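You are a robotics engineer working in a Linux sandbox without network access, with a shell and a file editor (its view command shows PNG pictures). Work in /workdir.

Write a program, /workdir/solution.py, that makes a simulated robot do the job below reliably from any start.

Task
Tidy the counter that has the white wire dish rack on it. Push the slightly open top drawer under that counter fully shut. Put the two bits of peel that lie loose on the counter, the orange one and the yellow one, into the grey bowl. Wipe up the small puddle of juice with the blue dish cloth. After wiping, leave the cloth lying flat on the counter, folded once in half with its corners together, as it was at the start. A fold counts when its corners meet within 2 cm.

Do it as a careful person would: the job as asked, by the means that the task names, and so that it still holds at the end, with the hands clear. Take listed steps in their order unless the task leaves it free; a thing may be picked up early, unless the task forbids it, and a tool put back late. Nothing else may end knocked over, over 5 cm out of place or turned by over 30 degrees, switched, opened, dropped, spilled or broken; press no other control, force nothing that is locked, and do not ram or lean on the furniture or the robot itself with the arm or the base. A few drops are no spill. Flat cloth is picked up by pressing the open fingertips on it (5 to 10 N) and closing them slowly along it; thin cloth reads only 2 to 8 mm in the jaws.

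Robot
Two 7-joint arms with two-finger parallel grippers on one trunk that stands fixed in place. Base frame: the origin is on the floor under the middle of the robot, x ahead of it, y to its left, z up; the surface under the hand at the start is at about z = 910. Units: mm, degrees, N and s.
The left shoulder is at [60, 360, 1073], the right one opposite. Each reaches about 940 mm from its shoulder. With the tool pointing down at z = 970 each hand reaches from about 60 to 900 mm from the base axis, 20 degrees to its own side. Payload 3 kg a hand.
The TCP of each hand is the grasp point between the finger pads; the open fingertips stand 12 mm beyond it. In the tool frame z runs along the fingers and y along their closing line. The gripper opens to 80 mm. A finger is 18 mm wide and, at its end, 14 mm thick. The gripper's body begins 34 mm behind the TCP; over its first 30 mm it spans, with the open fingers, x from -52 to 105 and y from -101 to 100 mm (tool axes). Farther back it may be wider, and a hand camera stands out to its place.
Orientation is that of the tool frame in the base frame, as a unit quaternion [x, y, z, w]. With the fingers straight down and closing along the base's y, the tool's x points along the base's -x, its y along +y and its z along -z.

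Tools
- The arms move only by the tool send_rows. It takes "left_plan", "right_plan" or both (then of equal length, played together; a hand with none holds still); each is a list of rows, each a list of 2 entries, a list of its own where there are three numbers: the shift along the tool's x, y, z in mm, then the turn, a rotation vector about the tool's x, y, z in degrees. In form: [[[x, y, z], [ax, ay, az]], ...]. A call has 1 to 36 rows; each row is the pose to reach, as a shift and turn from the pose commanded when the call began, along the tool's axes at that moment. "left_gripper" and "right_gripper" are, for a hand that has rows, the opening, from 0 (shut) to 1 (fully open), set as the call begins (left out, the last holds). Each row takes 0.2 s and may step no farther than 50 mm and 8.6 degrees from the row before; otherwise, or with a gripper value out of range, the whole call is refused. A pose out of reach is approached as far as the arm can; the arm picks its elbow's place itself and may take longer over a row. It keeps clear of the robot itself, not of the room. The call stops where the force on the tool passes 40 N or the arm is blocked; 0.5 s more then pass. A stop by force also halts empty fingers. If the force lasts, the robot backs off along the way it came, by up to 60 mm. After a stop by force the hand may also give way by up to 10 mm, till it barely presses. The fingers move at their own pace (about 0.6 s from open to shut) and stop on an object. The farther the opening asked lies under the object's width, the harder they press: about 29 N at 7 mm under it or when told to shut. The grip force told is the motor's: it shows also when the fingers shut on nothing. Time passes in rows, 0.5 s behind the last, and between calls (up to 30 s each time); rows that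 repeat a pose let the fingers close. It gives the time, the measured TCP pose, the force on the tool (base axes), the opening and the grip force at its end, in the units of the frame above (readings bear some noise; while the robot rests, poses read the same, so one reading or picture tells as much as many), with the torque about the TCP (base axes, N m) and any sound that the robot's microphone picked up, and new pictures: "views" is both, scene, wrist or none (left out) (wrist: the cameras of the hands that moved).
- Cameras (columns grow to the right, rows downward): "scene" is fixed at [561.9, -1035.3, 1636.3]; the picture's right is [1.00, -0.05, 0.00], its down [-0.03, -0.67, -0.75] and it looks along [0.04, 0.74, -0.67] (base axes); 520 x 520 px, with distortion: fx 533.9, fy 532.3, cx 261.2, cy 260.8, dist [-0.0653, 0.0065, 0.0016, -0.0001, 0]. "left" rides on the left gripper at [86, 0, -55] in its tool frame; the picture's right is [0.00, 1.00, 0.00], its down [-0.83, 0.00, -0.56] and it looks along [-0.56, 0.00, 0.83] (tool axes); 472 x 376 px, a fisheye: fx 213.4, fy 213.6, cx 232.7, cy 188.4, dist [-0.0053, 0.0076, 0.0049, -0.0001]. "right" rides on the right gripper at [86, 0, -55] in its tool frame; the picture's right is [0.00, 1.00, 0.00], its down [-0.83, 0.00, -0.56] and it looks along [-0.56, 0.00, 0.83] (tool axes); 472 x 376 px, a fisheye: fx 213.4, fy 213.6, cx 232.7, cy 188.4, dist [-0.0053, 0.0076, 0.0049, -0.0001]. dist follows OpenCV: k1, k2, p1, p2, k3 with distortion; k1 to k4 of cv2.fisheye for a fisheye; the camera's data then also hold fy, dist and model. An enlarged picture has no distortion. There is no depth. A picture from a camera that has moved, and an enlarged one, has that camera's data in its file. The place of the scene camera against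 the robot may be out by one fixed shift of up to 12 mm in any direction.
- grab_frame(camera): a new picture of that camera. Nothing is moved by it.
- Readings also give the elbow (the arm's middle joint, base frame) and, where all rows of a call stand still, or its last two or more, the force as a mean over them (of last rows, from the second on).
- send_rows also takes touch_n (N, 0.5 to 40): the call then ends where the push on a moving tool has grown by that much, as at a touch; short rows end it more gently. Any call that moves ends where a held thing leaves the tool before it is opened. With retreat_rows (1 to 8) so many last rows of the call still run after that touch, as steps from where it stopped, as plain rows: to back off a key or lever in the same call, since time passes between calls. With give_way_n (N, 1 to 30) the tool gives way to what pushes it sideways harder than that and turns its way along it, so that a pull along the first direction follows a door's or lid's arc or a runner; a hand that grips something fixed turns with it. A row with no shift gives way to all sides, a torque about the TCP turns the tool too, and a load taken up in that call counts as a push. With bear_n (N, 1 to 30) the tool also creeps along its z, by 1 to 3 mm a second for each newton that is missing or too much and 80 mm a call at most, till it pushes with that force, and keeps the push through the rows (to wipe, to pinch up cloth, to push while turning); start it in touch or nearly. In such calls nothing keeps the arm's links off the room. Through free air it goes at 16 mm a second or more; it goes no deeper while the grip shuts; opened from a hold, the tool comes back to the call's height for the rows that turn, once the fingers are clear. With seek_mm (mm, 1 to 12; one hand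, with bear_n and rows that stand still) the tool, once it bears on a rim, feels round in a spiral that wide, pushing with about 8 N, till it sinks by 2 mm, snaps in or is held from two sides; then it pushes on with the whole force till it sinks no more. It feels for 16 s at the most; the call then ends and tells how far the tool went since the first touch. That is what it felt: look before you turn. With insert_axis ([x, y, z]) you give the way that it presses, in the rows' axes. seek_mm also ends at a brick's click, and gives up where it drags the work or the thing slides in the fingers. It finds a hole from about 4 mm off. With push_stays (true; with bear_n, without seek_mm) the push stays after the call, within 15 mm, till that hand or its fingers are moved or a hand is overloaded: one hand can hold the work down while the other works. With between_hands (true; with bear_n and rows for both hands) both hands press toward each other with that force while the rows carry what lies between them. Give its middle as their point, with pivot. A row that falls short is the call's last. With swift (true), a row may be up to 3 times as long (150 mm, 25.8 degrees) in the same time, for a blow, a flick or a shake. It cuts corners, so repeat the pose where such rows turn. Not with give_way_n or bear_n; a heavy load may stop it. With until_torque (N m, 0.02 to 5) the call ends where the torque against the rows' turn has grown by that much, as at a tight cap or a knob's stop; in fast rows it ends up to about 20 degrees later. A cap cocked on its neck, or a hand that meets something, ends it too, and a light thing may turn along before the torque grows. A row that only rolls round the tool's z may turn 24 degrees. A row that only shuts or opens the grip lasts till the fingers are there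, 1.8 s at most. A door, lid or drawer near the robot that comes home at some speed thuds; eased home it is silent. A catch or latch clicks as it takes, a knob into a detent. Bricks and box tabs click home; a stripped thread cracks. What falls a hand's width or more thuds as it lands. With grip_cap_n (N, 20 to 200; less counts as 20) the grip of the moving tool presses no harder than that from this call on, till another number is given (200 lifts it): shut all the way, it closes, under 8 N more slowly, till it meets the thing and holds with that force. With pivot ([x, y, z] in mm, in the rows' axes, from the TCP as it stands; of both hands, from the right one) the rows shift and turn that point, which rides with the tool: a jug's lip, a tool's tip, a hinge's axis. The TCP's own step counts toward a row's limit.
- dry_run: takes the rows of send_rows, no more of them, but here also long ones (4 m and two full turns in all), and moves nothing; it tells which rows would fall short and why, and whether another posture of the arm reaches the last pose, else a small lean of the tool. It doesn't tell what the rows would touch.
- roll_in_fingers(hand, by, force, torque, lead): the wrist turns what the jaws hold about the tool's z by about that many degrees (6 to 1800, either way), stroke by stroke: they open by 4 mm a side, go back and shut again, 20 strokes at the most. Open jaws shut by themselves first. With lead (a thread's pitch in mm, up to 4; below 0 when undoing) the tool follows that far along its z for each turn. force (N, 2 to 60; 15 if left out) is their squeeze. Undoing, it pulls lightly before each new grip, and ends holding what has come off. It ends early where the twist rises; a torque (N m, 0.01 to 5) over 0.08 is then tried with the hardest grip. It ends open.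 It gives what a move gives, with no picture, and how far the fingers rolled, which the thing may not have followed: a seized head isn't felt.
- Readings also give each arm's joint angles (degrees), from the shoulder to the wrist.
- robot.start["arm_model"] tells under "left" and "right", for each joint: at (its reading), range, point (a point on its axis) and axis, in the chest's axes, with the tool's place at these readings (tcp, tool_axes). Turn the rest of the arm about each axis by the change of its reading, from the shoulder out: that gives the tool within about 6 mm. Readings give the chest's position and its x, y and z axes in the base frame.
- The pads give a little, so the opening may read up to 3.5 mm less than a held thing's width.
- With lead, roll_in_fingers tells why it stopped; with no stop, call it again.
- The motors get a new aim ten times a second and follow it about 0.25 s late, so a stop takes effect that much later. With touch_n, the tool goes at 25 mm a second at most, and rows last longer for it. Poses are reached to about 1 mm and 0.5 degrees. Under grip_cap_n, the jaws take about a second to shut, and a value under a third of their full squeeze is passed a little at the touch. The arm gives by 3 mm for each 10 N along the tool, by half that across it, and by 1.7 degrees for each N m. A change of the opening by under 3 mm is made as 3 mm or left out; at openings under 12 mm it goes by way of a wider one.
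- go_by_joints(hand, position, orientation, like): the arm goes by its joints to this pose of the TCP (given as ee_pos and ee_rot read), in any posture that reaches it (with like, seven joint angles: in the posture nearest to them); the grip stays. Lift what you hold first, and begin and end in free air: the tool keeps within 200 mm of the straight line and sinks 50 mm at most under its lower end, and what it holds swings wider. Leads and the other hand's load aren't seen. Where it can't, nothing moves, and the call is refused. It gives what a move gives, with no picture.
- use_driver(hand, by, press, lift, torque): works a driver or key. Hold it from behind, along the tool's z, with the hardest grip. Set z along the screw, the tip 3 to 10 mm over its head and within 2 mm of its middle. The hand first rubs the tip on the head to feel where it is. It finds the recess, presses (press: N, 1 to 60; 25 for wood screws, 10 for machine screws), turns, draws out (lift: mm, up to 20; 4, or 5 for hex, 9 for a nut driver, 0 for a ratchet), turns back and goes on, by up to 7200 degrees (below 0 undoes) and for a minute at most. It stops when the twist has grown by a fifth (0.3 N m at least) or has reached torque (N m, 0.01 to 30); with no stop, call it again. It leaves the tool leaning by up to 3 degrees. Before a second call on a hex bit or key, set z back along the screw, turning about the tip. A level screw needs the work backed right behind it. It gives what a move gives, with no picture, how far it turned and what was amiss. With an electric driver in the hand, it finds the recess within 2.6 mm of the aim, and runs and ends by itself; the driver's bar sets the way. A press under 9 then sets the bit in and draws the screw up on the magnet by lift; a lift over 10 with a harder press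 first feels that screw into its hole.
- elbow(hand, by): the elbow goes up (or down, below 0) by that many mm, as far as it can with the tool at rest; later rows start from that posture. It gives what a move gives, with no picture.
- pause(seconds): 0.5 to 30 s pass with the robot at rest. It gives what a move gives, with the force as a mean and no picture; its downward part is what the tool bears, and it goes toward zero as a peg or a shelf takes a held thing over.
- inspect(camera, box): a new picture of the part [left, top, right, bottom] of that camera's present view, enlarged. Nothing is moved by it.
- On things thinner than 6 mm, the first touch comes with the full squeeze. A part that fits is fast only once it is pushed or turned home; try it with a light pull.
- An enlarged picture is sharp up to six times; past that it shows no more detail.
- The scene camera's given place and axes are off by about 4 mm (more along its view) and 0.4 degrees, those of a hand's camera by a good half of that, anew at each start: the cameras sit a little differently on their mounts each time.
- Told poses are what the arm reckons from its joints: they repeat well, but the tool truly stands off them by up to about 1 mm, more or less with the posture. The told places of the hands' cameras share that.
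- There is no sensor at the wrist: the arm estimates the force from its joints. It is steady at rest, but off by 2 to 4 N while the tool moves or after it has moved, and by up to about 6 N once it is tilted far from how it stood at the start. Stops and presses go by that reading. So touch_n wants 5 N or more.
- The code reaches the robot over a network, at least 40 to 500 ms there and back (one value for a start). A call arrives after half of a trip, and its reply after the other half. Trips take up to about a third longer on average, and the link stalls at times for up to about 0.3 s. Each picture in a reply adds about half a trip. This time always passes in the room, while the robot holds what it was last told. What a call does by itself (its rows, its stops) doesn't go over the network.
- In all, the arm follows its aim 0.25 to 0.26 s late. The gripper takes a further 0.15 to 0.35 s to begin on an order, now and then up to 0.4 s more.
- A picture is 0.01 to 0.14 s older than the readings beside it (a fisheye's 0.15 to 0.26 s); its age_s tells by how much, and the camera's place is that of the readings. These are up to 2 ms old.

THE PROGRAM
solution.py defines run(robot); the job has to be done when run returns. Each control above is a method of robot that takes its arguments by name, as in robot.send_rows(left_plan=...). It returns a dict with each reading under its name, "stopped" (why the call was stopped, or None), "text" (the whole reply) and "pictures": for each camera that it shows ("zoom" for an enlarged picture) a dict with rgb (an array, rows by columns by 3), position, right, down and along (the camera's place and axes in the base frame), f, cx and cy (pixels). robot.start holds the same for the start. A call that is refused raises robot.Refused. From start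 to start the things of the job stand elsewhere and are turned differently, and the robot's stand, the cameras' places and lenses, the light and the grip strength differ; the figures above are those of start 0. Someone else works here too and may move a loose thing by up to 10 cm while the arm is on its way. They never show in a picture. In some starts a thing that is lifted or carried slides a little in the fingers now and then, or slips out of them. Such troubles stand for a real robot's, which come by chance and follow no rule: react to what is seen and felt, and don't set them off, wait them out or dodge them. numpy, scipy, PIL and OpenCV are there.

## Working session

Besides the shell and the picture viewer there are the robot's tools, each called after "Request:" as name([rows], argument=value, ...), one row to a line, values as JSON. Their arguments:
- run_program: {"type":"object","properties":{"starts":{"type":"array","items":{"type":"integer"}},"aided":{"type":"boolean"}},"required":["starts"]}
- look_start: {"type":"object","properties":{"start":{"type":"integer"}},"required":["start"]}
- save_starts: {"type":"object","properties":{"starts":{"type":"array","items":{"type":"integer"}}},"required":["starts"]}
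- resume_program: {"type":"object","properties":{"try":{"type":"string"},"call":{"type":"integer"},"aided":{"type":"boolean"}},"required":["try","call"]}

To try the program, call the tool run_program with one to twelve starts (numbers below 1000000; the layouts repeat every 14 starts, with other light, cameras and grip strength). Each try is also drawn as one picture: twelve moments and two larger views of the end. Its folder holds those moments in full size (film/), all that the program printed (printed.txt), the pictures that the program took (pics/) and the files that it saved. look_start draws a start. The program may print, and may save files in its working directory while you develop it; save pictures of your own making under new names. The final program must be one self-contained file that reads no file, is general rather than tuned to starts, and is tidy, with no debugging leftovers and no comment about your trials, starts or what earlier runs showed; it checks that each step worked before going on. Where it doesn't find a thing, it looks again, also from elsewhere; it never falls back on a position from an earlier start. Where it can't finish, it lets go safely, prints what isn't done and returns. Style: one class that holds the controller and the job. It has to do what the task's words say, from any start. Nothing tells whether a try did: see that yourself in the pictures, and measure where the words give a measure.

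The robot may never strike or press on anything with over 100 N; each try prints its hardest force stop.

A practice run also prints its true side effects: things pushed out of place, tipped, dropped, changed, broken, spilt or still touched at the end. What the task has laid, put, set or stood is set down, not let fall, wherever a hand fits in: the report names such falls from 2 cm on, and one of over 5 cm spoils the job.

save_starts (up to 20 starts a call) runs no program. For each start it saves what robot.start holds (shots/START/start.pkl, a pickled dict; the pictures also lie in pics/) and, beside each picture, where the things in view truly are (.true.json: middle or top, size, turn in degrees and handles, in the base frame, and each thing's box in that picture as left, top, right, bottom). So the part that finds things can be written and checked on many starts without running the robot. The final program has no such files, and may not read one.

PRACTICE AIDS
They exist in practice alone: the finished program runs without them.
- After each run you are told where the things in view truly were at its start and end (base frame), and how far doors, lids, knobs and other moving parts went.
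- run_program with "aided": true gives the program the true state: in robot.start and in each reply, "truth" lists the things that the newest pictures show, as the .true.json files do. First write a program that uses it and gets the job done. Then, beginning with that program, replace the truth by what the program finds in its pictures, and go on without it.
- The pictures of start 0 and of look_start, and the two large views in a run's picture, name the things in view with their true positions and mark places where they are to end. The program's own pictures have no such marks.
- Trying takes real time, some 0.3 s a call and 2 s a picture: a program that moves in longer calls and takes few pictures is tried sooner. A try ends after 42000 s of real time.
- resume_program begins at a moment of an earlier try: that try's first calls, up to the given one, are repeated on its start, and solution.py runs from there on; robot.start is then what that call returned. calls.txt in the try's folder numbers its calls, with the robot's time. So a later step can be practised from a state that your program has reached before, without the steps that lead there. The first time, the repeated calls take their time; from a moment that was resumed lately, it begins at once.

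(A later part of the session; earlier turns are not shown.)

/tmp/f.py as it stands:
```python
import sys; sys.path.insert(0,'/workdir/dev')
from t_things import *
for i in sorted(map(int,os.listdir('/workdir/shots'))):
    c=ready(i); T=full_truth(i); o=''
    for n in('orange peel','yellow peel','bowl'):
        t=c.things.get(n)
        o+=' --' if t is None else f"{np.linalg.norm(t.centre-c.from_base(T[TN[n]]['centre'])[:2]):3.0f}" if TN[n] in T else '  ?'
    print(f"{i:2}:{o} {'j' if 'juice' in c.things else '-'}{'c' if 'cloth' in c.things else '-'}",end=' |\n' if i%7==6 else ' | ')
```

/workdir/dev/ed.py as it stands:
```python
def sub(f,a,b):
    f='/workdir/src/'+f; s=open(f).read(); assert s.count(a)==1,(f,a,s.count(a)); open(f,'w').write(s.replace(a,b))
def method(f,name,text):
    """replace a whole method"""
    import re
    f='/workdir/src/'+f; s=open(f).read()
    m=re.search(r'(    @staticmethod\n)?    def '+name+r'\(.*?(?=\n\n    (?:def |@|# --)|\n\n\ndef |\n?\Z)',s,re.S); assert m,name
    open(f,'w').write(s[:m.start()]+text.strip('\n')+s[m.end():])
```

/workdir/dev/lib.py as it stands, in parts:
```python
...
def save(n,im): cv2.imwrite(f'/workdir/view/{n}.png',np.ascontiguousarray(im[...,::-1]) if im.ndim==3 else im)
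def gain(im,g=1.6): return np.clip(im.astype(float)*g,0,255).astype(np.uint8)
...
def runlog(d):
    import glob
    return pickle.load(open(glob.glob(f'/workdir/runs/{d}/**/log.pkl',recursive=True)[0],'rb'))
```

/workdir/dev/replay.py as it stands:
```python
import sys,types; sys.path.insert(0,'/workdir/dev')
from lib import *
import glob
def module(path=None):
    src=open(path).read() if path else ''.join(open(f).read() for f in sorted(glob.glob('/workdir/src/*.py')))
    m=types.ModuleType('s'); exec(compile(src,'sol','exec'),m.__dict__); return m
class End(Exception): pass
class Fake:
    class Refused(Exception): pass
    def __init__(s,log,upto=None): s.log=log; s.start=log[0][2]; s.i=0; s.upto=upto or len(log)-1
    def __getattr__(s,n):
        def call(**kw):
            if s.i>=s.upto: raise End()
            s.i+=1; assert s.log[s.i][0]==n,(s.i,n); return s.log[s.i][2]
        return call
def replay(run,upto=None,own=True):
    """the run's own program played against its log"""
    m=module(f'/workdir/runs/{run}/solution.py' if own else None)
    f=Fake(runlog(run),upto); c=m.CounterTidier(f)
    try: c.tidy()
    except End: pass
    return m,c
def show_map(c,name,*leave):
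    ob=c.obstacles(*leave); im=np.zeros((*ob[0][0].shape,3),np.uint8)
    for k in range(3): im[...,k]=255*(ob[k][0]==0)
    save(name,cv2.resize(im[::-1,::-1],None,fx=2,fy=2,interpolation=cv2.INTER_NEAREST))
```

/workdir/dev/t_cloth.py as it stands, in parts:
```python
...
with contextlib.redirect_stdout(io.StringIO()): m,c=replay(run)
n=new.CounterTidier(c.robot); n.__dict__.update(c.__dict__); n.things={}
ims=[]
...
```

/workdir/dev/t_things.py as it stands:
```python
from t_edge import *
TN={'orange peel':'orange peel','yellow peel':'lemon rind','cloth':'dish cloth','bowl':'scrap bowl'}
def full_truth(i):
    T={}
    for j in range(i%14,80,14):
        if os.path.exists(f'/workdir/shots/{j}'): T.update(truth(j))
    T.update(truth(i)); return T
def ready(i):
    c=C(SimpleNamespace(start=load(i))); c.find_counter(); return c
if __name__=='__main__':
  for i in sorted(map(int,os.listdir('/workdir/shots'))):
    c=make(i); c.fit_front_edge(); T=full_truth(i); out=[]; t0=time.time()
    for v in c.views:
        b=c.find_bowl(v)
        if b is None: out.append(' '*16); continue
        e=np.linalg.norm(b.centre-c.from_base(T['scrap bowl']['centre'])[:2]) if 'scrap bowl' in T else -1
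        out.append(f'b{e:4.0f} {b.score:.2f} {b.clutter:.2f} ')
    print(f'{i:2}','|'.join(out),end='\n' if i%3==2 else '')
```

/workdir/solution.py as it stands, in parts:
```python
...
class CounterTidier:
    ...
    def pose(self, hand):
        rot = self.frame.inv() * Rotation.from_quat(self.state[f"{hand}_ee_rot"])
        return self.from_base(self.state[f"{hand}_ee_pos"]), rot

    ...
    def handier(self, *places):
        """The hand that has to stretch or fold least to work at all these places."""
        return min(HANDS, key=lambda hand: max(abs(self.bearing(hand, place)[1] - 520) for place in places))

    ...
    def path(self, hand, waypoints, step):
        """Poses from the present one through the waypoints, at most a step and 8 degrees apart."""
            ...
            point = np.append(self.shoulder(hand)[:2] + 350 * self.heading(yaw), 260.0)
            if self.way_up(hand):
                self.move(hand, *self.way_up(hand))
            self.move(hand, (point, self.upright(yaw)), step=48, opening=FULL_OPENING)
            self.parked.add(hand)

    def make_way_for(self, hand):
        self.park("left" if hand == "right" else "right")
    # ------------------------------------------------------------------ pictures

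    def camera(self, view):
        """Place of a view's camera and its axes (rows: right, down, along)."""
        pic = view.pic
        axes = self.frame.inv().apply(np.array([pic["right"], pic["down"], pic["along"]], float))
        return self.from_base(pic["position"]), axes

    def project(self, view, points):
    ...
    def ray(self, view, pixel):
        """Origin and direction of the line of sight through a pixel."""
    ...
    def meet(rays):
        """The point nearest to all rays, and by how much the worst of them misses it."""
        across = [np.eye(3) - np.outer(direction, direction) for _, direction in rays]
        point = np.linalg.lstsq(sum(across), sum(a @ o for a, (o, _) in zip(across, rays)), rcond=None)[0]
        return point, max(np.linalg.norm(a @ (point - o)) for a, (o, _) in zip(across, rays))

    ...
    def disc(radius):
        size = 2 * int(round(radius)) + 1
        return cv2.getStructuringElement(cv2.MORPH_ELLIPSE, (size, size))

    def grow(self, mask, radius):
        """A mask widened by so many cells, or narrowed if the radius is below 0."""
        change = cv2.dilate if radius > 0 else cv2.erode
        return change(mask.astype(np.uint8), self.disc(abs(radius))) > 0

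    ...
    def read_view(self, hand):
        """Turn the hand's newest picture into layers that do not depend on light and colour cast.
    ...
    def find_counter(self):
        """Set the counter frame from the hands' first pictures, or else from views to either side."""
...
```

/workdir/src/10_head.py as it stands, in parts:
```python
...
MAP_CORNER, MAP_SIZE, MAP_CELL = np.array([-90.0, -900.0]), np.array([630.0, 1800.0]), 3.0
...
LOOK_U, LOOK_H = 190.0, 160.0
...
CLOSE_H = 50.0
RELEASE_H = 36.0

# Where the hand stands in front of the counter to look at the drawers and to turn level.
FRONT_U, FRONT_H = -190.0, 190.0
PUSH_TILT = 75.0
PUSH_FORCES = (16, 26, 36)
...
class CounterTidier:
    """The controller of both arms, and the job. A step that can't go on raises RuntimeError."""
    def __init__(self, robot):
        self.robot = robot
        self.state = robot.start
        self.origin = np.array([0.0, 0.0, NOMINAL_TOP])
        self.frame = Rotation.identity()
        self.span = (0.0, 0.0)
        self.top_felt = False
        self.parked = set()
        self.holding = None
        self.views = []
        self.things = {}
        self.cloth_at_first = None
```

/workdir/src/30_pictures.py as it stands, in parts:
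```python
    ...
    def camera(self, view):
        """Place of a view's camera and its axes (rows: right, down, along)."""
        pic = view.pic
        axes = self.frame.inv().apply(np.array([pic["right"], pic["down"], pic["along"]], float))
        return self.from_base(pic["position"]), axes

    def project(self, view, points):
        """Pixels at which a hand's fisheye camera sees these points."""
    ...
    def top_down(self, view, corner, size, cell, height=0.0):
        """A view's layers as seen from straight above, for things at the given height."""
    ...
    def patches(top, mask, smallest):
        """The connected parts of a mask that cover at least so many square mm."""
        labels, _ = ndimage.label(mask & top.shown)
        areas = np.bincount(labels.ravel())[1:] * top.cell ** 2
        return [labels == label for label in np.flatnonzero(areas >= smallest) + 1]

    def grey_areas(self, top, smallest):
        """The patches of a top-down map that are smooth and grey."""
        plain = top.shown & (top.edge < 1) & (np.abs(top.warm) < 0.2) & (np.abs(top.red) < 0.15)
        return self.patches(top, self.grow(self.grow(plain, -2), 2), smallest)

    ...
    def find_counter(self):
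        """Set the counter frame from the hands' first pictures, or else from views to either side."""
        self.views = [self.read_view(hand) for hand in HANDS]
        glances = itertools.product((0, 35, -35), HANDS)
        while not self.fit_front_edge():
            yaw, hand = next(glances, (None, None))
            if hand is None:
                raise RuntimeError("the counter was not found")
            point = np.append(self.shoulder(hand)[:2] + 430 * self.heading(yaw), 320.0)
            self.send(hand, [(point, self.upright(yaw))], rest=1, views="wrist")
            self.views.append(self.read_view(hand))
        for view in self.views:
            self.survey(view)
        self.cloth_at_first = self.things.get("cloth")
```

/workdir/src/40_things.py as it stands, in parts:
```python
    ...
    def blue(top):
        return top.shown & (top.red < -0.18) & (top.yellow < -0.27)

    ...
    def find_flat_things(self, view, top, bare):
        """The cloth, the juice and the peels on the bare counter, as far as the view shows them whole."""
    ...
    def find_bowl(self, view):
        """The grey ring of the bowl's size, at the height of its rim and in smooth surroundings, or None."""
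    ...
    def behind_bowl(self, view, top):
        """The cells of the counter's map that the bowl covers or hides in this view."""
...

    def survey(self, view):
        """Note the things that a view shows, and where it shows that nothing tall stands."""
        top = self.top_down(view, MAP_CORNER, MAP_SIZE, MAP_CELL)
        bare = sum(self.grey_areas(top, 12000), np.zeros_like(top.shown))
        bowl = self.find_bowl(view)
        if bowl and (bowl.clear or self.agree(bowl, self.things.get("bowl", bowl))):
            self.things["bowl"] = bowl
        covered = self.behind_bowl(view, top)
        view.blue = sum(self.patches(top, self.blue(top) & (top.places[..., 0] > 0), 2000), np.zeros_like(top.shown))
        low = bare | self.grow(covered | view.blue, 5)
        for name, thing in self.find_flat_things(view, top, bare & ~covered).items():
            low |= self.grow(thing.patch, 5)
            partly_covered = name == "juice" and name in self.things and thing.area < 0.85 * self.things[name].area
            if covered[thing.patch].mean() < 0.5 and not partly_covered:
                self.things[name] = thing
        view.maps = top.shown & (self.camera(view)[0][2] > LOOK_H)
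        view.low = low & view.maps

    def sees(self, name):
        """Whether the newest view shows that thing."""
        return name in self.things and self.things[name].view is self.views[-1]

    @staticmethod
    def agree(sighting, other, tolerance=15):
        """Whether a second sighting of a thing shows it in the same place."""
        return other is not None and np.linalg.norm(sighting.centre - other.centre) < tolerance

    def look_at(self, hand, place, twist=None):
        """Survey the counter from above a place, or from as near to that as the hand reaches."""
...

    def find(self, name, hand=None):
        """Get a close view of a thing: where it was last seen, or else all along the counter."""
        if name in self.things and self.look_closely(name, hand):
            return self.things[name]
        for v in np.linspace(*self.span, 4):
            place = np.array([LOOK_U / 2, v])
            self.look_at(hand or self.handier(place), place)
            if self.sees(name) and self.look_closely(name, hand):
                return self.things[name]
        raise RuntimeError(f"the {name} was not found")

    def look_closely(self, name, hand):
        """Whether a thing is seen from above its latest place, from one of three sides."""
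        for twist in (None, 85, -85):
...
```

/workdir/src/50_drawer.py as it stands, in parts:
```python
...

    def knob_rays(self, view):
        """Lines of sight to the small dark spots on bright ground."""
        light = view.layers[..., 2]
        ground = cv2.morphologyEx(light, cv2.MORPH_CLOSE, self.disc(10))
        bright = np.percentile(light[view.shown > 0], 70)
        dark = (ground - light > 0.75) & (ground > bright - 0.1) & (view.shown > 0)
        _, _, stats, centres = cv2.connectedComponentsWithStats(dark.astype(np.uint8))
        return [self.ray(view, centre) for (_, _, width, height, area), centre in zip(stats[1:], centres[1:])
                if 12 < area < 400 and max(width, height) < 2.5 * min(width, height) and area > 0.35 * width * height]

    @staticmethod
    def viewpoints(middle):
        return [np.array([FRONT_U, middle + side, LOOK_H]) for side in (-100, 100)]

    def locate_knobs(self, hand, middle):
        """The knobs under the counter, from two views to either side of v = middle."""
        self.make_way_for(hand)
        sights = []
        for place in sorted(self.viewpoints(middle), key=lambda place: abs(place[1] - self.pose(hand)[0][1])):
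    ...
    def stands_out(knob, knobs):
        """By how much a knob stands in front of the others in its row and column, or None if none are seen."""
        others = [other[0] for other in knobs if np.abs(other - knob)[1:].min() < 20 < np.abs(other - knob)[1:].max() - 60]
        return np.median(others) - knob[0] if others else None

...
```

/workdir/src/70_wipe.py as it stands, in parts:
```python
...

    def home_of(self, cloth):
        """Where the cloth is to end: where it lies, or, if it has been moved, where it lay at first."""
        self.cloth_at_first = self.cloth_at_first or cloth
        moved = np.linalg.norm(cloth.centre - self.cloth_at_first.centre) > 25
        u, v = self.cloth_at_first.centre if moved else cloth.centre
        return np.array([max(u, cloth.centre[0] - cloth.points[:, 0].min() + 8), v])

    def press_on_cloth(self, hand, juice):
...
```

View /workdir/view/o.png

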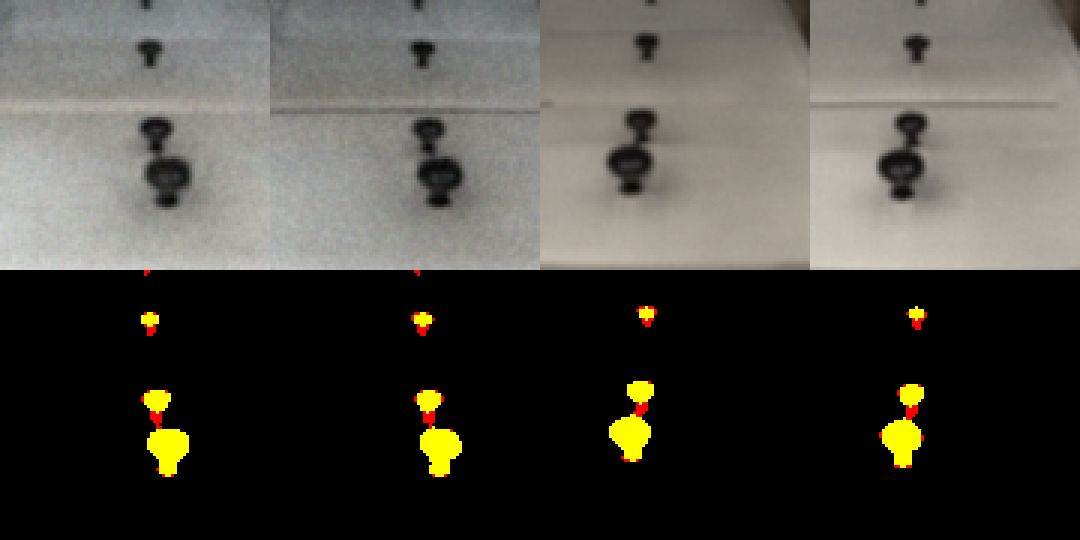

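```bash
cd /workdir && cp -r src /tmp/src_v13 && cat > /tmp/e.py <<'EOF'
import sys; sys.path.insert(0,'/workdir/dev')
from ed import *
method('50_drawer.py','knob_rays','''
    def knob_rays(self, view):
        """Lines of sight to the small dark spots on bright ground. Spots that touch are parted by their heads."""
        light = view.layers[..., 2]
        ground = cv2.morphologyEx(light, cv2.MORPH_CLOSE, self.disc(10))
        bright = np.percentile(light[view.shown > 0], 70)
        dark = (ground - light > 0.75) & (ground > bright - 0.1) & (view.shown > 0)
        heads, count = ndimage.label(self.grow(self.grow(dark, -2), 2))
        distance, nearest = ndimage.distance_transform_edt(heads == 0, return_indices=True)
        spots = heads[tuple(nearest)] * (dark & (distance < 5))
        rays = []
        for label in range(1, count + 1):
            pixels = np.argwhere(spots == label)[:, ::-1]
            size = np.ptp(pixels, axis=0) + 1
            if 0.35 * size.prod() < len(pixels) < 400 and size.max() < 2.5 * size.min():
                rays.append(self.ray(view, pixels.mean(axis=0)))
        return rays
''')
method('40_things.py','find','''
    def find(self, name, hand=None):
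        """Get a close view of a thing: where it was last seen, or else all along the counter."""
        stations = iter(np.arange(self.span[1], self.span[0] - 100, -SEARCH_STEP))
        while not (name in self.things and self.look_closely(name, hand)):
            self.things.pop(name, None)
            v = next(stations, None)
            if v is None:
                raise RuntimeError(f"the {name} was not found")
            place = np.array([LOOK_U / 2, v])
            self.look_at(hand or self.handier(place), place)
        return self.things[name]
''')
sub('10_head.py','RELEASE_H = 36.0\n','RELEASE_H = 36.0\n\n# How far apart the views of a search along the counter are.\nSEARCH_STEP = 190.0\n')
sub('40_things.py','''        view.maps = top.shown''','''        if self.cloth_at_first is None and self.sees("cloth", view):
            self.cloth_at_first = self.things["cloth"]
        if view.blue.any() and "cloth" not in self.things:
            glimpse = top.places[view.blue]
            self.things["cloth"] = SimpleNamespace(centre=glimpse.mean(axis=0), points=glimpse, view=None)
        view.maps = top.shown''')
EOF
python3 /tmp/e.py
cat > dev/t_knobs.py <<'EOF'
import os,sys,re,io,contextlib,warnings; sys.path.insert(0,'/workdir/dev'); warnings.simplefilter('ignore')
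from replay import *
from multiprocessing import Pool
new=module(); old=module('/workdir/runs/013_start140/solution.py')
def job(run):
    try: L=runlog(run)
    except Exception: return ''
    out=run+' '
    ks=[k for k,(n,kw,o) in enumerate(L) if k<25 and kw.get('views')=='wrist']
    for m in (old,new):
        c=m.CounterTidier(Fake(L))
        try: c.find_counter()
        except Exception as e: return run+' '+repr(e)
        sights=[]
        for k in ks:
            c.state=L[k][2]; hand=list(c.state['pictures'])[0]
            if abs(c.pose(hand)[0][0]+190)<15 and abs(c.pose(hand)[0][2]-160)<15: sights.append(c.knob_rays(c.read_view(hand)))
        for a,b in zip(sights[::2],sights[1::2]):
            kn=[p for p,miss in (c.meet((x,y)) for x in a for y in b) if miss<5 and -140<p[0]<60 and -600<p[2]<-70]
            top=[(k,c.stands_out(k,kn)) for k in sorted(kn,key=lambda k:-k[1]) if k[2]>-220]
            out+=f'[{len(kn)}:'+','.join('-' if t is None else f'{t:.0f}' for k,t in top)+']'
        out+='  |  '
    return out
with Pool(4) as p:
    for o in p.imap(job,sys.argv[1:]): print(o)
EOF
nproc; python3 dev/t_knobs.py $(cd runs; ls -d 009_* 010_* 011_* 013_*)
```

```text
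2
009_start100 TypeError('CounterTidier.sees() takes 2 positional arguments but 3 were given')
009_start101 TypeError('CounterTidier.sees() takes 2 positional arguments but 3 were given')
009_start102 TypeError('CounterTidier.sees() takes 2 positional arguments but 3 were given')
009_start104 TypeError('CounterTidier.sees() takes 2 positional arguments but 3 were given')
009_start105 TypeError('CounterTidier.sees() takes 2 positional arguments but 3 were given')
009_start106 TypeError('CounterTidier.sees() takes 2 positional arguments but 3 were given')
009_start109 TypeError('CounterTidier.sees() takes 2 positional arguments but 3 were given')
009_start110 TypeError('CounterTidier.sees() takes 2 positional arguments but 3 were given')
010_start101 TypeError('CounterTidier.sees() takes 2 positional arguments but 3 were given')
010_start102 TypeError('CounterTidier.sees() takes 2 positional arguments but 3 were given')
010_start103 TypeError('CounterTidier.sees() takes 2 positional arguments but 3 were given')
010_start107 TypeError('CounterTidier.sees() takes 2 positional arguments but 3 were given')
010_start108 TypeError('CounterTidier.sees() takes 2 positional arguments but 3 were given')
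010_start109 TypeError('CounterTidier.sees() takes 2 positional arguments but 3 were given')
010_start111 TypeError('CounterTidier.sees() takes 2 positional arguments but 3 were given')
010_start112 TypeError('CounterTidier.sees() takes 2 positional arguments but 3 were given')
010_start113 TypeError('CounterTidier.sees() takes 2 positional arguments but 3 were given')
010_start118 TypeError('CounterTidier.sees() takes 2 positional arguments but 3 were given')
011_start103 TypeError('CounterTidier.sees() takes 2 positional arguments but 3 were given')
011_start116 TypeError('CounterTidier.sees() takes 2 positional arguments but 3 were given')
011_start119 TypeError('CounterTidier.sees() takes 2 positional arguments but 3 were given')
011_start120 TypeError('CounterTidier.sees() takes 2 positional arguments but 3 were given')
013_start140 TypeError('CounterTidier.sees() takes 2 positional arguments but 3 were given')
013_start141 TypeError('CounterTidier.sees() takes 2 positional arguments but 3 were given')
013_start142 TypeError('CounterTidier.sees() takes 2 positional arguments but 3 were given')
013_start143 TypeError('CounterTidier.sees() takes 2 positional arguments but 3 were given')
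013_start145 TypeError('CounterTidier.sees() takes 2 positional arguments but 3 were given')
013_start146 TypeError('CounterTidier.sees() takes 2 positional arguments but 3 were given')
013_start148 TypeError('CounterTidier.sees() takes 2 positional arguments but 3 were given')
013_start149 TypeError('CounterTidier.sees() takes 2 positional arguments but 3 were given')
013_start150 TypeError('CounterTidier.sees() takes 2 positional arguments but 3 were given')
013_start151 TypeError('CounterTidier.sees() takes 2 positional arguments but 3 were given')
```

```bash
cd /workdir && cat > /tmp/e.py <<'EOF'
import sys; sys.path.insert(0,'/workdir/dev')
from ed import *
method('40_things.py','survey','''
    def survey(self, view):
        """Note the things that a view shows, and where it shows that nothing tall stands.

        A faint ring or a part of the cloth is only a lead: it counts where nothing better is known.
        """
        top = self.top_down(view, MAP_CORNER, MAP_SIZE, MAP_CELL)
        nothing = np.zeros_like(top.shown)
        bare = sum(self.grey_areas(top, 12000), nothing)
        view.blue = sum(self.patches(top, self.blue(top) & (top.places[..., 0] > 0), 2000), nothing)
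        if view.blue.any():
            glimpse = top.places[view.blue]
            self.things.setdefault("cloth", SimpleNamespace(centre=glimpse.mean(axis=0), points=glimpse, view=None))
        bowl = self.find_bowl(view)
        if bowl and (bowl.clear or self.agree(bowl, self.things.get("bowl", bowl))):
            self.things["bowl"] = bowl
        covered = self.behind_bowl(view, top)
        low = bare | self.grow(covered | view.blue, 5)
        for name, thing in self.find_flat_things(view, top, bare & ~covered).items():
            low |= self.grow(thing.patch, 5)
            partly_covered = name == "juice" and name in self.things and thing.area < 0.85 * self.things[name].area
            if covered[thing.patch].mean() < 0.5 and not partly_covered:
                self.things[name] = thing
                self.first_places.setdefault(name, thing.centre)
        view.maps = top.shown & (self.camera(view)[0][2] > LOOK_H)
        view.low = low & view.maps
''')
sub('10_head.py','self.cloth_at_first = None','self.first_places = {}')
sub('30_pictures.py','''        self.cloth_at_first = self.things.get("cloth")\n''','')
method('70_wipe.py','home_of','''
    def home_of(self, cloth):
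        """Where the cloth is to end: where it lies, or, if it has been moved, where it lay at first."""
        first = self.first_places["cloth"]
        u, v = first if np.linalg.norm(cloth.centre - first) > 25 else cloth.centre
        return np.array([max(u, cloth.centre[0] - cloth.points[:, 0].min() + 8), v])
''')
EOF
python3 /tmp/e.py; grep -n cloth_at_first -r src dev; sed -i 's/Pool(4)/Pool(2)/' dev/t_knobs.py; time python3 dev/t_knobs.py $(cd runs; ls -d 009_* 010_* 011_* 013_*)
```

```text
009_start100 [7:-,60,-2][6:1,-1]  |  [4:61,-32][4:1,-4]  |  
009_start101 [6:59,0][6:1,-2]  |  [5:59,-29][5:1,-3]  |  
009_start102 [7:-,58,-2][6:-0,-1]  |  [6:58,-2][5:-0,-1]  |  
009_start104 [7:61,-,-3][5:5,-4]  |  [5:61,-34][5:5,-4]  |  
009_start105 [6:60,-0][6:6,1]  |  [5:60,-30][5:6,-2]  |  
009_start106 [6:60,-2][6:3,0]  |  [6:60,-2][6:3,0]  |  
009_start109 [6:64,0]  |  [6:64,0]  |  
009_start110 [7:-,61,-2][6:1,-0]  |  [6:61,-2][5:1,-2]  |  
010_start101 [6:58,-1][6:0,-1]  |  [5:58,-30][5:0,-2]  |  
010_start102 [7:-,58,-0][6:-0,-4]  |  [6:58,-0][5:-0,-3]  |  
010_start103 [6:61,-1][6:3,-2]  |  [6:61,-1][6:3,-2]  |  
010_start107 [6:60,-1][6:1,-1]  |  [6:60,-1][6:1,-1]  |  
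010_start108 [7:-,61,-1][6:1,3]  |  [6:61,-1][5:1,1]  |  
010_start109 [6:63,1][6:2,1]  |  [5:63,-32][5:2,-1]  |  
010_start111 [6:61,1][6:3,-2]  |  [5:61,-29][5:3,-4]  |  
010_start112 [7:-,59,-4][6:2,-3]  |  [5:59,-32][5:2,-3]  |  
010_start113 [7:-,57,-3][6:0,2]  |  [6:57,-3][5:0,3]  |  
010_start118 [6:62,-5][6:3,-2]  |  [4:62,-65][5:3,-2]  |  
011_start103 [7:-,60,1][6:1,-0]  |  [6:60,1][5:1,-1]  |  
011_start116 [7:-,59,-0][6:-0,-2]  |  [6:59,-0][5:-0,-4]  |  
011_start119 [6:60,-3][6:3,0]  |  [4:62,-33][3:5,-9]  |  
011_start120 [5:63,-1][6:3,0]  |  [5:61,-31][4:3,-6]  |  
013_start140 [5:-,-3][4:-2][7:-,60,-5][6:-0,-4]  |  [5:60,-33][5:59,-34][5:60,-33][5:-0,-3]  |  
013_start141 [6:-,64,-1][6:3,3]  |  [5:61,-31][5:3,-1]  |  
013_start142 [6:59,-1][6:3,-1]  |  [6:59,-1][5:3,-3]  |  
013_start143 [6:62,1][6:1,1]  |  [5:62,-31][5:1,-1]  |  
013_start145 [7:-,60,-0][6:3,-2]  |  [5:60,-31][5:3,-4]  |  
013_start146 [5:61,-3][6:-0,0]  |  [4:59,-59][5:-0,0]  |  
013_start148 [7:-,59,-3][6:-3,3]  |  [6:59,-3][5:-3,4]  |  
013_start149 [5:59,0][6:0,1]  |  [6:59,0][5:0,-1]  |  
013_start150 [4:-0][3:-1][6:58,-2][6:0,1]  |  [4:59,-30][5:60,-31][4:59,-30][4:-0,1]  |  
013_start151 [6:62,-2][6:0,0]  |  [5:61,-2][6:0,0]  |  
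real	0m34.923s
user	1m5.131s
sys	0m2.456s
```

```bash
cd /workdir && cat > /tmp/e.py <<'EOF'
import sys; sys.path.insert(0,'/workdir/dev')
from ed import *
method('50_drawer.py','knob_rays','''
    def knob_rays(self, view):
        """Lines of sight to the small dark spots on bright ground. Spots that touch are parted at the neck."""
        light = view.layers[..., 2]
        ground = cv2.morphologyEx(light, cv2.MORPH_CLOSE, self.disc(10))
        bright = np.percentile(light[view.shown > 0], 70)
        dark = (ground - light > 0.75) & (ground > bright - 0.1) & (view.shown > 0)
        heads, count = ndimage.label(self.grow(self.grow(dark, -2), 2))
        _, nearest = ndimage.distance_transform_edt(heads == 0, return_indices=True)
        spots = ndimage.label(dark)[0] * (count + 1) + heads[tuple(nearest)]
        rays = []
        for spot in np.unique(spots[dark]):
            pixels = np.argwhere(spots == spot)[:, ::-1]
            size = np.ptp(pixels, axis=0) + 1
            if max(12, 0.35 * size.prod()) < len(pixels) < 400 and size.max() < 2.5 * size.min():
                rays.append(self.ray(view, pixels.mean(axis=0)))
        return rays
''')
EOF
python3 /tmp/e.py; time python3 dev/t_knobs.py $(cd runs; ls -d 009_* 010_* 011_* 013_*); python3 /tmp/f.py; K="cl" python3 dev/t_views.py 013_start149
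```

```text
009_start100 [7:-,60,-2][6:1,-1]  |  [7:-,60,-2][6:1,-1]  |  
009_start101 [6:59,0][6:1,-2]  |  [6:59,0][6:1,-2]  |  
009_start102 [7:-,58,-2][6:-0,-1]  |  [7:-,58,-2][6:-0,-1]  |  
009_start104 [7:61,-,-3][5:5,-4]  |  [7:61,-,-3][5:5,-4]  |  
009_start105 [6:60,-0][6:6,1]  |  [6:60,-0][6:6,1]  |  
009_start106 [6:60,-2][6:3,0]  |  [6:60,-2][6:3,0]  |  
009_start109 [6:64,0]  |  [6:64,0]  |  
009_start110 [7:-,61,-2][6:1,-0]  |  [7:-,61,-2][6:1,-0]  |  
010_start101 [6:58,-1][6:0,-1]  |  [6:58,-1][6:0,-1]  |  
010_start102 [7:-,58,-0][6:-0,-4]  |  [7:-,58,-0][6:-0,-4]  |  
010_start103 [6:61,-1][6:3,-2]  |  [6:61,-1][6:3,-2]  |  
010_start107 [6:60,-1][6:1,-1]  |  [7:-,60,-1][6:1,-1]  |  
010_start108 [7:-,61,-1][6:1,3]  |  [7:-,61,-1][6:1,3]  |  
010_start109 [6:63,1][6:2,1]  |  [6:63,1][6:2,1]  |  
010_start111 [6:61,1][6:3,-2]  |  [6:61,1][6:3,-2]  |  
010_start112 [7:-,59,-4][6:2,-3]  |  [7:-,59,-4][6:2,-3]  |  
010_start113 [7:-,57,-3][6:0,2]  |  [7:-,57,-3][6:0,2]  |  
010_start118 [6:62,-5][6:3,-2]  |  [6:62,-5][6:3,-2]  |  
011_start103 [7:-,60,1][6:1,-0]  |  [7:-,60,1][6:1,-0]  |  
011_start116 [7:-,59,-0][6:-0,-2]  |  [7:-,59,-0][6:-0,-2]  |  
011_start119 [6:60,-3][6:3,0]  |  [6:60,-3][6:3,0]  |  
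011_start120 [5:63,-1][6:3,0]  |  [6:61,-1][6:3,0]  |  
013_start140 [5:-,-3][4:-2][7:-,60,-5][6:-0,-4]  |  [7:-,60,-4][6:59,-3][7:-,60,-5][6:-0,-4]  |  
013_start141 [6:-,64,-1][6:3,3]  |  [7:-,61,-1][6:3,3]  |  
013_start142 [6:59,-1][6:3,-1]  |  [6:59,-1][6:3,-1]  |  
013_start143 [6:62,1][6:1,1]  |  [6:62,1][6:1,1]  |  
013_start145 [7:-,60,-0][6:3,-2]  |  [7:-,60,-0][6:3,-2]  |  
013_start146 [5:61,-3][6:-0,0]  |  [7:-,59,-3][6:-0,0]  |  
013_start148 [7:-,59,-3][6:-3,3]  |  [7:-,59,-3][6:-3,3]  |  
013_start149 [5:59,0][6:0,1]  |  [6:59,0][6:0,1]  |  
013_start150 [4:-0][3:-1][6:58,-2][6:0,1]  |  [6:60,-0][5:60,-31][6:58,-2][6:0,1]  |  
013_start151 [6:62,-2][6:0,0]  |  [6:62,-2][6:0,0]  |  
 0:  5  3 10 jc |  1:  1  2  8 jc |  2:  6  4  3 jc |  3:  2  2  8 jc |  4:  1  1  6 jc |  5:  3  4  7 jc |  6:  4  5  ? jc |
 7:  5  4  9 jc |  8:  3  4  6 jc |  9:  2  1  4 jc | 10:  3  4  8 jc | 11:  2  1  3 jc | 12:  3  6  6 jc | 13:  4  4  7 jc |
14:  2  2  6 jc | 15:  1  2  7 jc | 16:  4  4  6 jc | 17:  1  1  5 jc | 18:  0  2  3 jc | 19:  2  4  8 jc | 20:  4  6  ? jc |
21:  1  3  4 jc | 22:  5  8  8 jc | 23:  3  4  2 jc | 24:  4  5  7 jc | 25:  5  3  5 jc | 26:  5  5 11 jc | 27:  9  6  7 jc |
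28:  3  3  4 jc | 29:  3  3  8 jc | 30:  1  2  4 jc | 31:  3  3  5 jc | 32:  2  2  7 jc | 33:  1  1  6 jc | 34:  3  4  ? jc |
35:  3  2  8 jc | 36:  8  6  8 jc | 37:  5  5 12 jc | 38:  2  2  6 jc | 39:  5  4 10 jc | 40:  4  5  8 jc | 41:  4  1  5 jc |
42:  2  3  3 jc | 43:  1  1  6 jc | 44:  2  2  7 jc | 45:  4  3  8 jc | 46:  7  8  4 jc | 47:  2  2  8 jc | 48:  2  6 -- jc |
49:  8  6 14 jc | 50:  2  5  7 jc | 53:  6  3 13 jc | 62:  3  4  ? jc |
76:  4  6  ? jc |
013_start149
real	0m30.656s
user	0m58.099s
sys	0m2.208s
```

```bash
cd /workdir && grep -n -B14 -A18 '!! pick_up' runs/013_start142/trace.txt | cut -c1-190; ls runs/013_start142; ls runs/013_start142/*.txt
```

```text
48-bowl_contents (773, {'orange peel': 688.5, 'yellow peel': 0.0})
49-  [26] 79.1 {'right_p': 12, 'views': 'wrist', 'right_g': 1.0} [636.0, -36.5, 1073.8] F [0, 1, 1] w 80.0 0.1 q [26, 20, 4, 91, -1, 69, 16] 
50-survey {'cloth': ([713, 48], 25056.87, 224.0, 111.0), 'yellow': ([635, -42], 808.56), 'juice': ([731, -101], 3033.0)}
51-  [27] 82.8 {'right_p': 14, 'views': 'wrist', 'right_g': 1.0} [635.7, -42.3, 1075.8] F [-1, 2, 1] w 80.0 0.0 q [18, 20, 12, 92, -5, 69, -82] 
52-survey {'cloth': ([713, 49], 25763.54, 222.0, 114.0), 'yellow': ([638, -42], 800.63), 'juice': ([733, -99], 3114.0)}
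53-  [28] 88.2 {'right_p': 23, 'views': 'wrist', 'right_g': 1.0} [634.2, -41.4, 1074.3] F [-3, 2, -1] w 80.0 0.2 q [34, 19, -6, 92, 2, 69, 84] 
54-survey {'cloth': ([709, 51], 24628.87, 222.0, 109.0), 'yellow': ([634, -40], 766.49), 'juice': ([729, -98], 3069.0)}
55-pinpoint [635.6 -41. ] angle -43
56-plan_grasp yaw 69 tilt 0 crowd 0.00 cost 0.24 at [636, -41]
57-  [29] 92.9 {'right_p': 19, 'views': 'wrist', 'right_g': 0.76} [635.7, -41.3, 965.0] F [-1, 0, -1] w 60.0 0.1 q [22, 25, 7, 100, -4, 55, -38] 
58-survey {'yellow': ([635, -41], 918.04), 'juice': ([732, -98], 3051.0)}
59-  [30] 96.5 {'right_p': 15, 'touch_n': 5.5} [636.0, -40.0, 927.1] F [-1, 1, 0] w 60.0 0.4 q [23, 28, 7, 101, -4, 51, -37] stopped in row 14 (right hand): the force on the tool changed by 
60-touch_counter top 915.1
61-  [31] 98.5 {'right_p': 7, 'grip_ca': 20, 'right_g': 0.0} [635.2, -41.4, 927.3] F [-1, 1, -1] w 1.5 0.0 q [22, 28, 7, 102, -4, 50, -38] 
62:!! pick_up the fingers missed the yellow peel
63-  [32] 102.5 {'right_p': 17, 'views': 'wrist', 'right_g': 1.0} [697.5, -439.4, 1074.7] F [-1, 0, 0] w 79.6 0.0 q [2, 17, -11, 96, 3, 68, -6] 
64-survey {'bowl': ([696, -442], 1.0)}
65-bowl_contents (766, {'orange peel': 679.5, 'yellow peel': 0.0})
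66-  [33] 105.9 {'right_p': 12, 'views': 'wrist', 'right_g': 1.0} [634.4, -40.6, 1074.2] F [0, 1, 0] w 79.6 0.1 q [24, 19, 6, 92, -2, 69, 16] 
67-survey {'yellow': ([658, -20], 800.23), 'juice': ([731, -101], 3042.0)}
68-  [34] 109.5 {'right_p': 14, 'views': 'wrist', 'right_g': 1.0} [658.0, -20.9, 1075.4] F [-2, 1, 1] w 79.6 0.0 q [17, 26, 16, 83, -7, 72, -81] 
69-survey {'cloth': ([713, 49], 25164.94, 220.0, 112.0), 'yellow': ([660, -20], 808.78), 'juice': ([731, -99], 3033.0)}
70-  [35] 114.9 {'right_p': 23, 'views': 'wrist', 'right_g': 1.0} [657.5, -19.7, 1074.9] F [0, -1, 0] w 79.6 0.0 q [34, 25, -6, 83, 3, 72, 84] 
71-survey {'cloth': ([710, 50], 24556.82, 221.0, 109.0), 'yellow': ([657, -18], 783.46), 'juice': ([729, -99], 3078.0)}
72-pinpoint [658.9 -19. ] angle 16
73-plan_grasp yaw 93 tilt 0 crowd 0.49 cost 0.09 at [659, -19]
74-  [36] 120.2 {'right_p': 22, 'views': 'wrist', 'right_g': 0.75} [659.3, -19.0, 964.6] F [-1, 0, 0] w 59.5 0.1 q [18, 31, 15, 91, -9, 59, -59] 
75-survey {'yellow': ([660, -19], 886.53), 'juice': ([732, -99], 3150.0)}
76-  [37] 123.8 {'right_p': 15, 'touch_n': 5.5} [659.0, -19.3, 927.1] F [-1, 1, 1] w 59.5 0.1 q [18, 34, 14, 92, -10, 55, -58] stopped in row 14 (right hand): the force on the tool changed b
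77-touch_counter top 915.1
78-  [38] 126.2 {'right_p': 7, 'grip_ca': 20, 'right_g': 0.0} [658.9, -19.0, 927.1] F [-1, 1, 0] w 39.4 16.5 q [18, 34, 14, 93, -10, 55, -59] 
79-pick_up ok
80-bowl_contents (766, {'orange peel': 677.25, 'yellow peel': 0.0})
calls.txt
film
film.png
log.pkl
pics
printed.txt
solution.py
trace.txt
runs/013_start142/calls.txt
runs/013_start142/printed.txt
runs/013_start142/trace.txt
```

```bash
cd /workdir && python3 - <<'EOF'
import glob,re
rows=[]
for f in sorted(glob.glob('runs/*/trace.txt')):
    ang=None; cur=None
    for l in open(f):
        m=re.match(r'pinpoint.*angle (-?\d+)',l)
        if m: ang=int(m[1])
        m=re.match(r'plan_grasp yaw (-?\d+) tilt (-?\d+) crowd ([\d.]+)',l)
        if m and ang is not None: cur=dict(run=f.split('/')[1],off=abs((int(m[1])-ang)%180-90),tilt=int(m[2]),res='?')
        if 'grip_ca' in l and cur:
            cur['w']=float(re.search(r' w ([\d.]+)',l)[1]); rows.append(cur)
        if l.startswith('!! pick_up') and cur: cur['res']='MISS'
        if l.startswith('!! lay_in') and cur: cur['res']='SLIP' if 'left the tool' in l else 'other'
        if l.startswith('lay_in_bowl ok') and cur: cur['res']='ok'
for r in sorted(rows,key=lambda r:r['off']): print(r['off'],r['tilt'],r['w'],r['res'],r['run'][-6:] if r['res']!='ok' else '',end=' | ')
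EOF
```

```text
0 0 41.3 ok  | 0 0 41.1 ok  | 0 0 41.3 ok  | 1 0 41.2 ok  | 1 0 40.8 ok  | 1 15 40.8 ok  | 1 15 41.3 ok  | 1 0 41.2 ok  | 1 0 41.2 ok  | 1 -15 40.9 ok  | 1 0 41.3 ok  | 1 0 41.3 ok  | 1 0 41.2 ok  | 1 0 41.1 ok  | 1 0 41.0 ok  | 1 0 41.1 ok  | 1 0 40.8 ok  | 1 15 40.6 ok  | 2 15 41.3 ok  | 2 0 41.3 ok  | 2 0 41.2 ok  | 2 15 41.2 ok  | 2 0 41.3 ok  | 3 0 41.5 ok  | 3 0 41.2 SLIP art103 | 3 0 41.5 ok  | 3 0 41.6 ok  | 3 15 41.0 ok  | 3 0 40.7 ok  | 3 0 41.2 ok  | 4 0 41.2 ok  | 4 0 40.9 ok  | 4 0 41.2 ok  | 4 0 41.2 ok  | 4 15 40.8 ok  | 6 0 40.9 ok  | 6 0 41.1 ok  | 6 15 39.8 ok  | 7 0 40.3 ok  | 7 0 40.3 ok  | 9 15 41.4 ok  | 10 15 41.3 ok  | 13 0 39.4 ok  | 14 0 38.8 ok  | 22 0 1.5 MISS art142 | 86 0 25.0 SLIP art150 | 88 0 23.9 ok  | 88 0 27.2 ok  | 88 0 23.8 ok  | 89 0 25.0 ok  | 
```

```bash
cd /workdir && python3 - <<'EOF'
import glob,re,numpy as np
for f in sorted(glob.glob('runs/01[03]*/trace.txt')+glob.glob('runs/009*/trace.txt')):
    last={}; call=0; out=[]
    for l in open(f):
        m=re.match(r'  \[(\d+)\]',l)
        if m: call=int(m[1])
        if l.startswith('survey'):
            for k,v in eval(l[7:]).items():
                p=np.array(v[0])
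                if k in last and np.linalg.norm(p-last[k])>18: out.append(f'{k}@{call}:{(p-last[k]).tolist()}')
                last[k]=p
    print(f.split('/')[1],*out)
EOF
```

```text
009_start100 bowl@25:[260, 464] bowl@29:[-262, -462] bowl@35:[246, 214] bowl@43:[-70, 62] bowl@44:[66, -54]
009_start101 bowl@16:[197, 275] bowl@20:[-197, -275] orange@27:[-43, 113]
009_start102 yellow@30:[23, 14] bowl@41:[-50, 78] bowl@49:[56, -74] bowl@50:[-36, 92]
009_start104 bowl@16:[464, 274] bowl@20:[-471, -267] bowl@36:[664, 382]
009_start105
009_start106 bowl@16:[280, 221] bowl@20:[-280, -221]
009_start109
009_start110 bowl@44:[243, 237]
010_start101 cloth@29:[-159, -307] cloth@38:[160, 304]
010_start102
010_start103 cloth@34:[153, 323]
010_start107
010_start108 yellow@17:[10, -18] yellow@20:[-16, 15]
010_start109 orange@41:[-29, 536]
010_start111
010_start112
010_start113 cloth@16:[-175, -359] cloth@37:[174, 354]
010_start118
013_start140
013_start141
013_start142 yellow@33:[23, 21]
013_start143
013_start145
013_start146
013_start148
013_start149
013_start150 yellow@39:[3, -52]
013_start151
```

```bash
cd /workdir && sed -i 's/n.things={}/n.things={}; n.first_places={}/' dev/t_views.py dev/t_cloth.py && cat > dev/t_jumps.py <<'EOF'
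import os,sys,re,io,contextlib,warnings; sys.path.insert(0,'/workdir/dev'); warnings.simplefilter('ignore')
from replay import *
from multiprocessing import Pool
new=module()
def job(run):
    with contextlib.redirect_stdout(io.StringIO()): m,c=replay(run)
    n=new.CounterTidier(c.robot); n.__dict__.update(c.__dict__); n.things={}; n.first_places={}
    last={}; out=[]; cnt={}
    for k,view in enumerate(c.views):
        n.survey(view)
        for name,t in n.things.items():
            if t.view is view or t.view is None:
                if name in last and np.linalg.norm(t.centre-last[name])>18: out.append(f"{name[:2]}@{k}:{(t.centre-last[name]).round().astype(int).tolist()}")
                last[name]=t.centre; cnt[name[:2]]=cnt.get(name[:2],0)+(t.view is view)
    return run+' '+' '.join(f'{k}{v}' for k,v in sorted(cnt.items()))+'  '+' '.join(out)
with Pool(2) as p:
    for o in p.imap(job,sys.argv[1:]): print(o,flush=True)
EOF
time python3 dev/t_jumps.py $(cd runs; ls -d 009_* 010_* 013_*)
```

```text
009_start100 bo9 cl6 ju10 or5 ye5  
009_start101 bo9 cl5 ju8 or4 ye8  
009_start102 bo13 cl5 ju13 or5 ye12  ye@10:[23, 13]
009_start104 bo8 cl7 ju7 or4 ye7  
009_start105 bo9 cl3 ju6 or5 ye8  
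009_start106 bo11 cl5 ju12 or4 ye7  
009_start109 bo1 cl0 ju2 or2 ye2  
009_start110 bo9 cl6 ju7 or5 ye4  
010_start101 bo10 cl7 ju10 or6 ye12  
010_start102 bo18 cl5 ju16 or7 ye18  
010_start103 bo15 cl1 ju16 or6 ye12  
010_start107 bo10 cl4 ju10 or7 ye7  
010_start108 bo14 cl5 ju9 or6 ye14  ye@6:[3, -20]
010_start109 bo11 cl3 ju12 or8 ye6  or@19:[-21, 540]
010_start111 bo11 cl5 ju11 or7 ye14  
010_start112 bo13 cl5 ju12 or7 ye13  
010_start113 bo14 cl7 ju8 or6 ye11  
010_start118 bo10 cl7 ju10 or6 ye11  
013_start140 bo12 cl5 ju12 or7 ye13  
013_start141 bo16 cl8 ju6 or6 ye9  
013_start142 bo10 cl12 ju17 or5 ye12  ye@15:[23, 20]
013_start143 bo10 cl8 ju12 or6 ye12  
013_start145 bo16 cl6 ju15 or6 ye13  
013_start146 bo10 cl8 ju10 or5 ye10  
013_start148 bo14 cl9 ju14 or6 ye11  
013_start149 bo12 cl0 ju11 or7 ye8  
013_start150 bo20 cl7 ju8 or6 ye19  ye@14:[2, -52]
013_start151 bo10 cl4 ju10 or7 ye7  
real	2m29.345s
user	4m33.091s
sys	0m11.847s
```

```bash
cd /workdir && cat > /tmp/v.py <<'EOF'
import os,sys,re,io,contextlib,warnings; sys.path.insert(0,'/workdir/dev'); warnings.simplefilter('ignore')
from replay import *
new=module()
with contextlib.redirect_stdout(io.StringIO()): m,c=replay('010_start109')
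n=new.CounterTidier(c.robot); n.__dict__.update(c.__dict__); n.things={}; n.first_places={}
for view in c.views[:20]: n.survey(view)
t=n.things['orange peel']; v=c.views[19]; print(t.centre,t.area,t.size)
im=gain(v.pic['rgb'],1.4); p=n.project(v,[*t.centre,7]); cv2.circle(im,tuple(p.astype(int)),20,(255,0,255),1)
save('o',cv2.resize(im,None,fx=2,fy=2))
EOF
python3 /tmp/v.py; grep -n -A3 -B3 '\[41\]' runs/010_start109/trace.txt | cut -c1-200
```

```text
[223.61489145 394.58913301] 1541.506699589416 [127.34757467  13.21289677]
78-survey {'bowl': ([733, -343], 1.0)}
79-  [40] 141.7 {'left_pl': 5, 'views': 'wrist'} [621.4, -137.9, 1075.4] F [0, 1, 1] w 79.9 0.1 q [33, 42, 15, 57, -10, 82, 25] 
80-survey {'juice': ([730, 51], 2880.0), 'bowl': ([733, -341], 1.0)}
81:  [41] 144.7 {'left_pl': 8, 'views': 'wrist'} [671.8, 98.4, 1076.3] F [-1, 1, 1] w 79.9 0.0 q [14, 21, 10, 90, -4, 70, 14] 
82-survey {'juice': ([729, 48], 2979.0), 'cloth': ([712, 197], 24815.73, 222.0, 110.0), 'orange': ([800, 397], 1541.51)}
83-  [42] 146.8 {'left_pl': 4, 'views': 'wrist'} [711.1, 196.7, 1075.6] F [0, 0, 1] w 79.9 0.0 q [8, 22, 7, 88, -3, 70, 9] 
84-survey {'juice': ([731, 49], 2961.0), 'cloth': ([712, 198], 24608.93, 221.0, 109.0)}
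```

View /workdir/view/o.png

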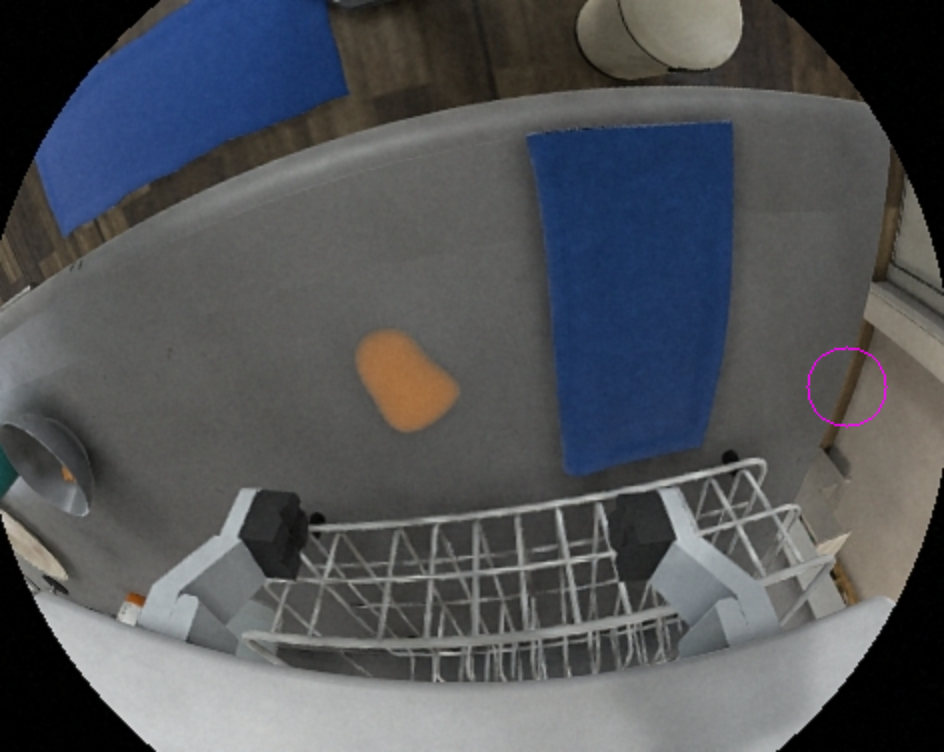

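```bash
cd /workdir && cat > /tmp/sz.py <<'EOF'
import os,sys,re,io,contextlib,warnings; sys.path.insert(0,'/workdir/dev'); warnings.simplefilter('ignore')
from replay import *
from multiprocessing import Pool
new=module()
def job(run):
    with contextlib.redirect_stdout(io.StringIO()): m,c=replay(run)
    n=new.CounterTidier(c.robot); n.__dict__.update(c.__dict__); n.things={}; n.first_places={}
    out=[]
    for k,view in enumerate(c.views):
        n.survey(view)
        out+=[(name,*t.size,t.area) for name,t in n.things.items() if t.view is view and name!='bowl']
    return out
with Pool(2) as p: R=sum(p.map(job,sys.argv[1:]),[])
for name in sorted({r[0] for r in R}):
    a=np.array([r[1:] for r in R if r[0]==name]); print(name,len(a)); print(np.percentile(a,[0,1,5,50,95,99,100],axis=0).T.round())
EOF
time python3 /tmp/sz.py $(cd runs; ls -d 010_* 013_*)
```

```text
cloth 116
[[  213.   213.   214.   220.   223.   224.   226.]
 [  104.   104.   106.   109.   113.   114.   115.]
 [23007. 23172. 23410. 24327. 25337. 25801. 25984.]]
juice 229
[[  63.   64.   65.   69.   72.   73.   73.]
 [  36.   43.   45.   48.   50.   51.   51.]
 [2268. 2397. 2547. 2826. 3069. 3123. 3150.]]
orange peel 127
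[[  36.   36.   37.   39.   45.   49.  127.]
 [  13.   24.   25.   27.   34.   35.   38.]
 [ 774.  776.  807.  900. 1111. 1190. 1542.]]
yellow peel 232
[[  33.   35.   36.   38.   43.   47.   50.]
 [  17.   22.   24.   26.   31.   32.   35.]
 [ 631.  699.  736.  817. 1008. 1063. 1167.]]
real	2m25.263s
user	3m59.159s
sys	0m8.973s
```

```bash
cd /workdir && python3 - <<'EOF'
import sys; sys.path.insert(0,'dev')
from lib import *
L=runlog('013_start140')
for k in (12,13): print([l for l in L[k][2]['text'].split('\n') if 'heard' in l or 'stopped' in l or 'force' in l or l.startswith('t:')])
EOF
cat runs/013_start140/printed.txt | head -20; grep -h heard runs/0*/printed.txt | sed -E 's/^[0-9]+ //; s/row [0-9]+/row N/; s/[0-9.]+ s/T/' | sort | uniq -c | sort -rn | head -20
```

```text
['t: 36.3', 'left_force: [-1.0, -0.3, 0.9]', 'left_grasp_force: 0.0', 'right_force: [-4.2, -4.6, 3.0]', 'right_grasp_force: 25.5']
['t: 43.1', 'left_force: [-0.6, -0.5, -0.4]', 'left_grasp_force: 0.0', 'right_force: [-1.4, -3.1, 3.3]', 'right_grasp_force: 25.6', 'heard: thud', "stopped in row 30 (right hand): the force on the tool changed by as much as was asked; the commanded pose now lies on the row's line, as far along as the tool got"]
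13 stopped in row 30 (right hand): the force on the tool changed by as mu heard: thud
The counter is tidy.
     24 stopped in row N (right hand): the force on the tool changed by as mu heard: thud
      8  heard: thud
      2      ['heard: thud']
      1   [8] 33.5 {'right_plan': 35, 'touch_n': 10} [602.1, 63.5, 746.5] F [-1, 1, 0] w 0.0 22.7 q [41, 54, 7, 103, -128, 64, -113] stopped in row N (right hand): the force on the tool changed by as mu heard: thud
```

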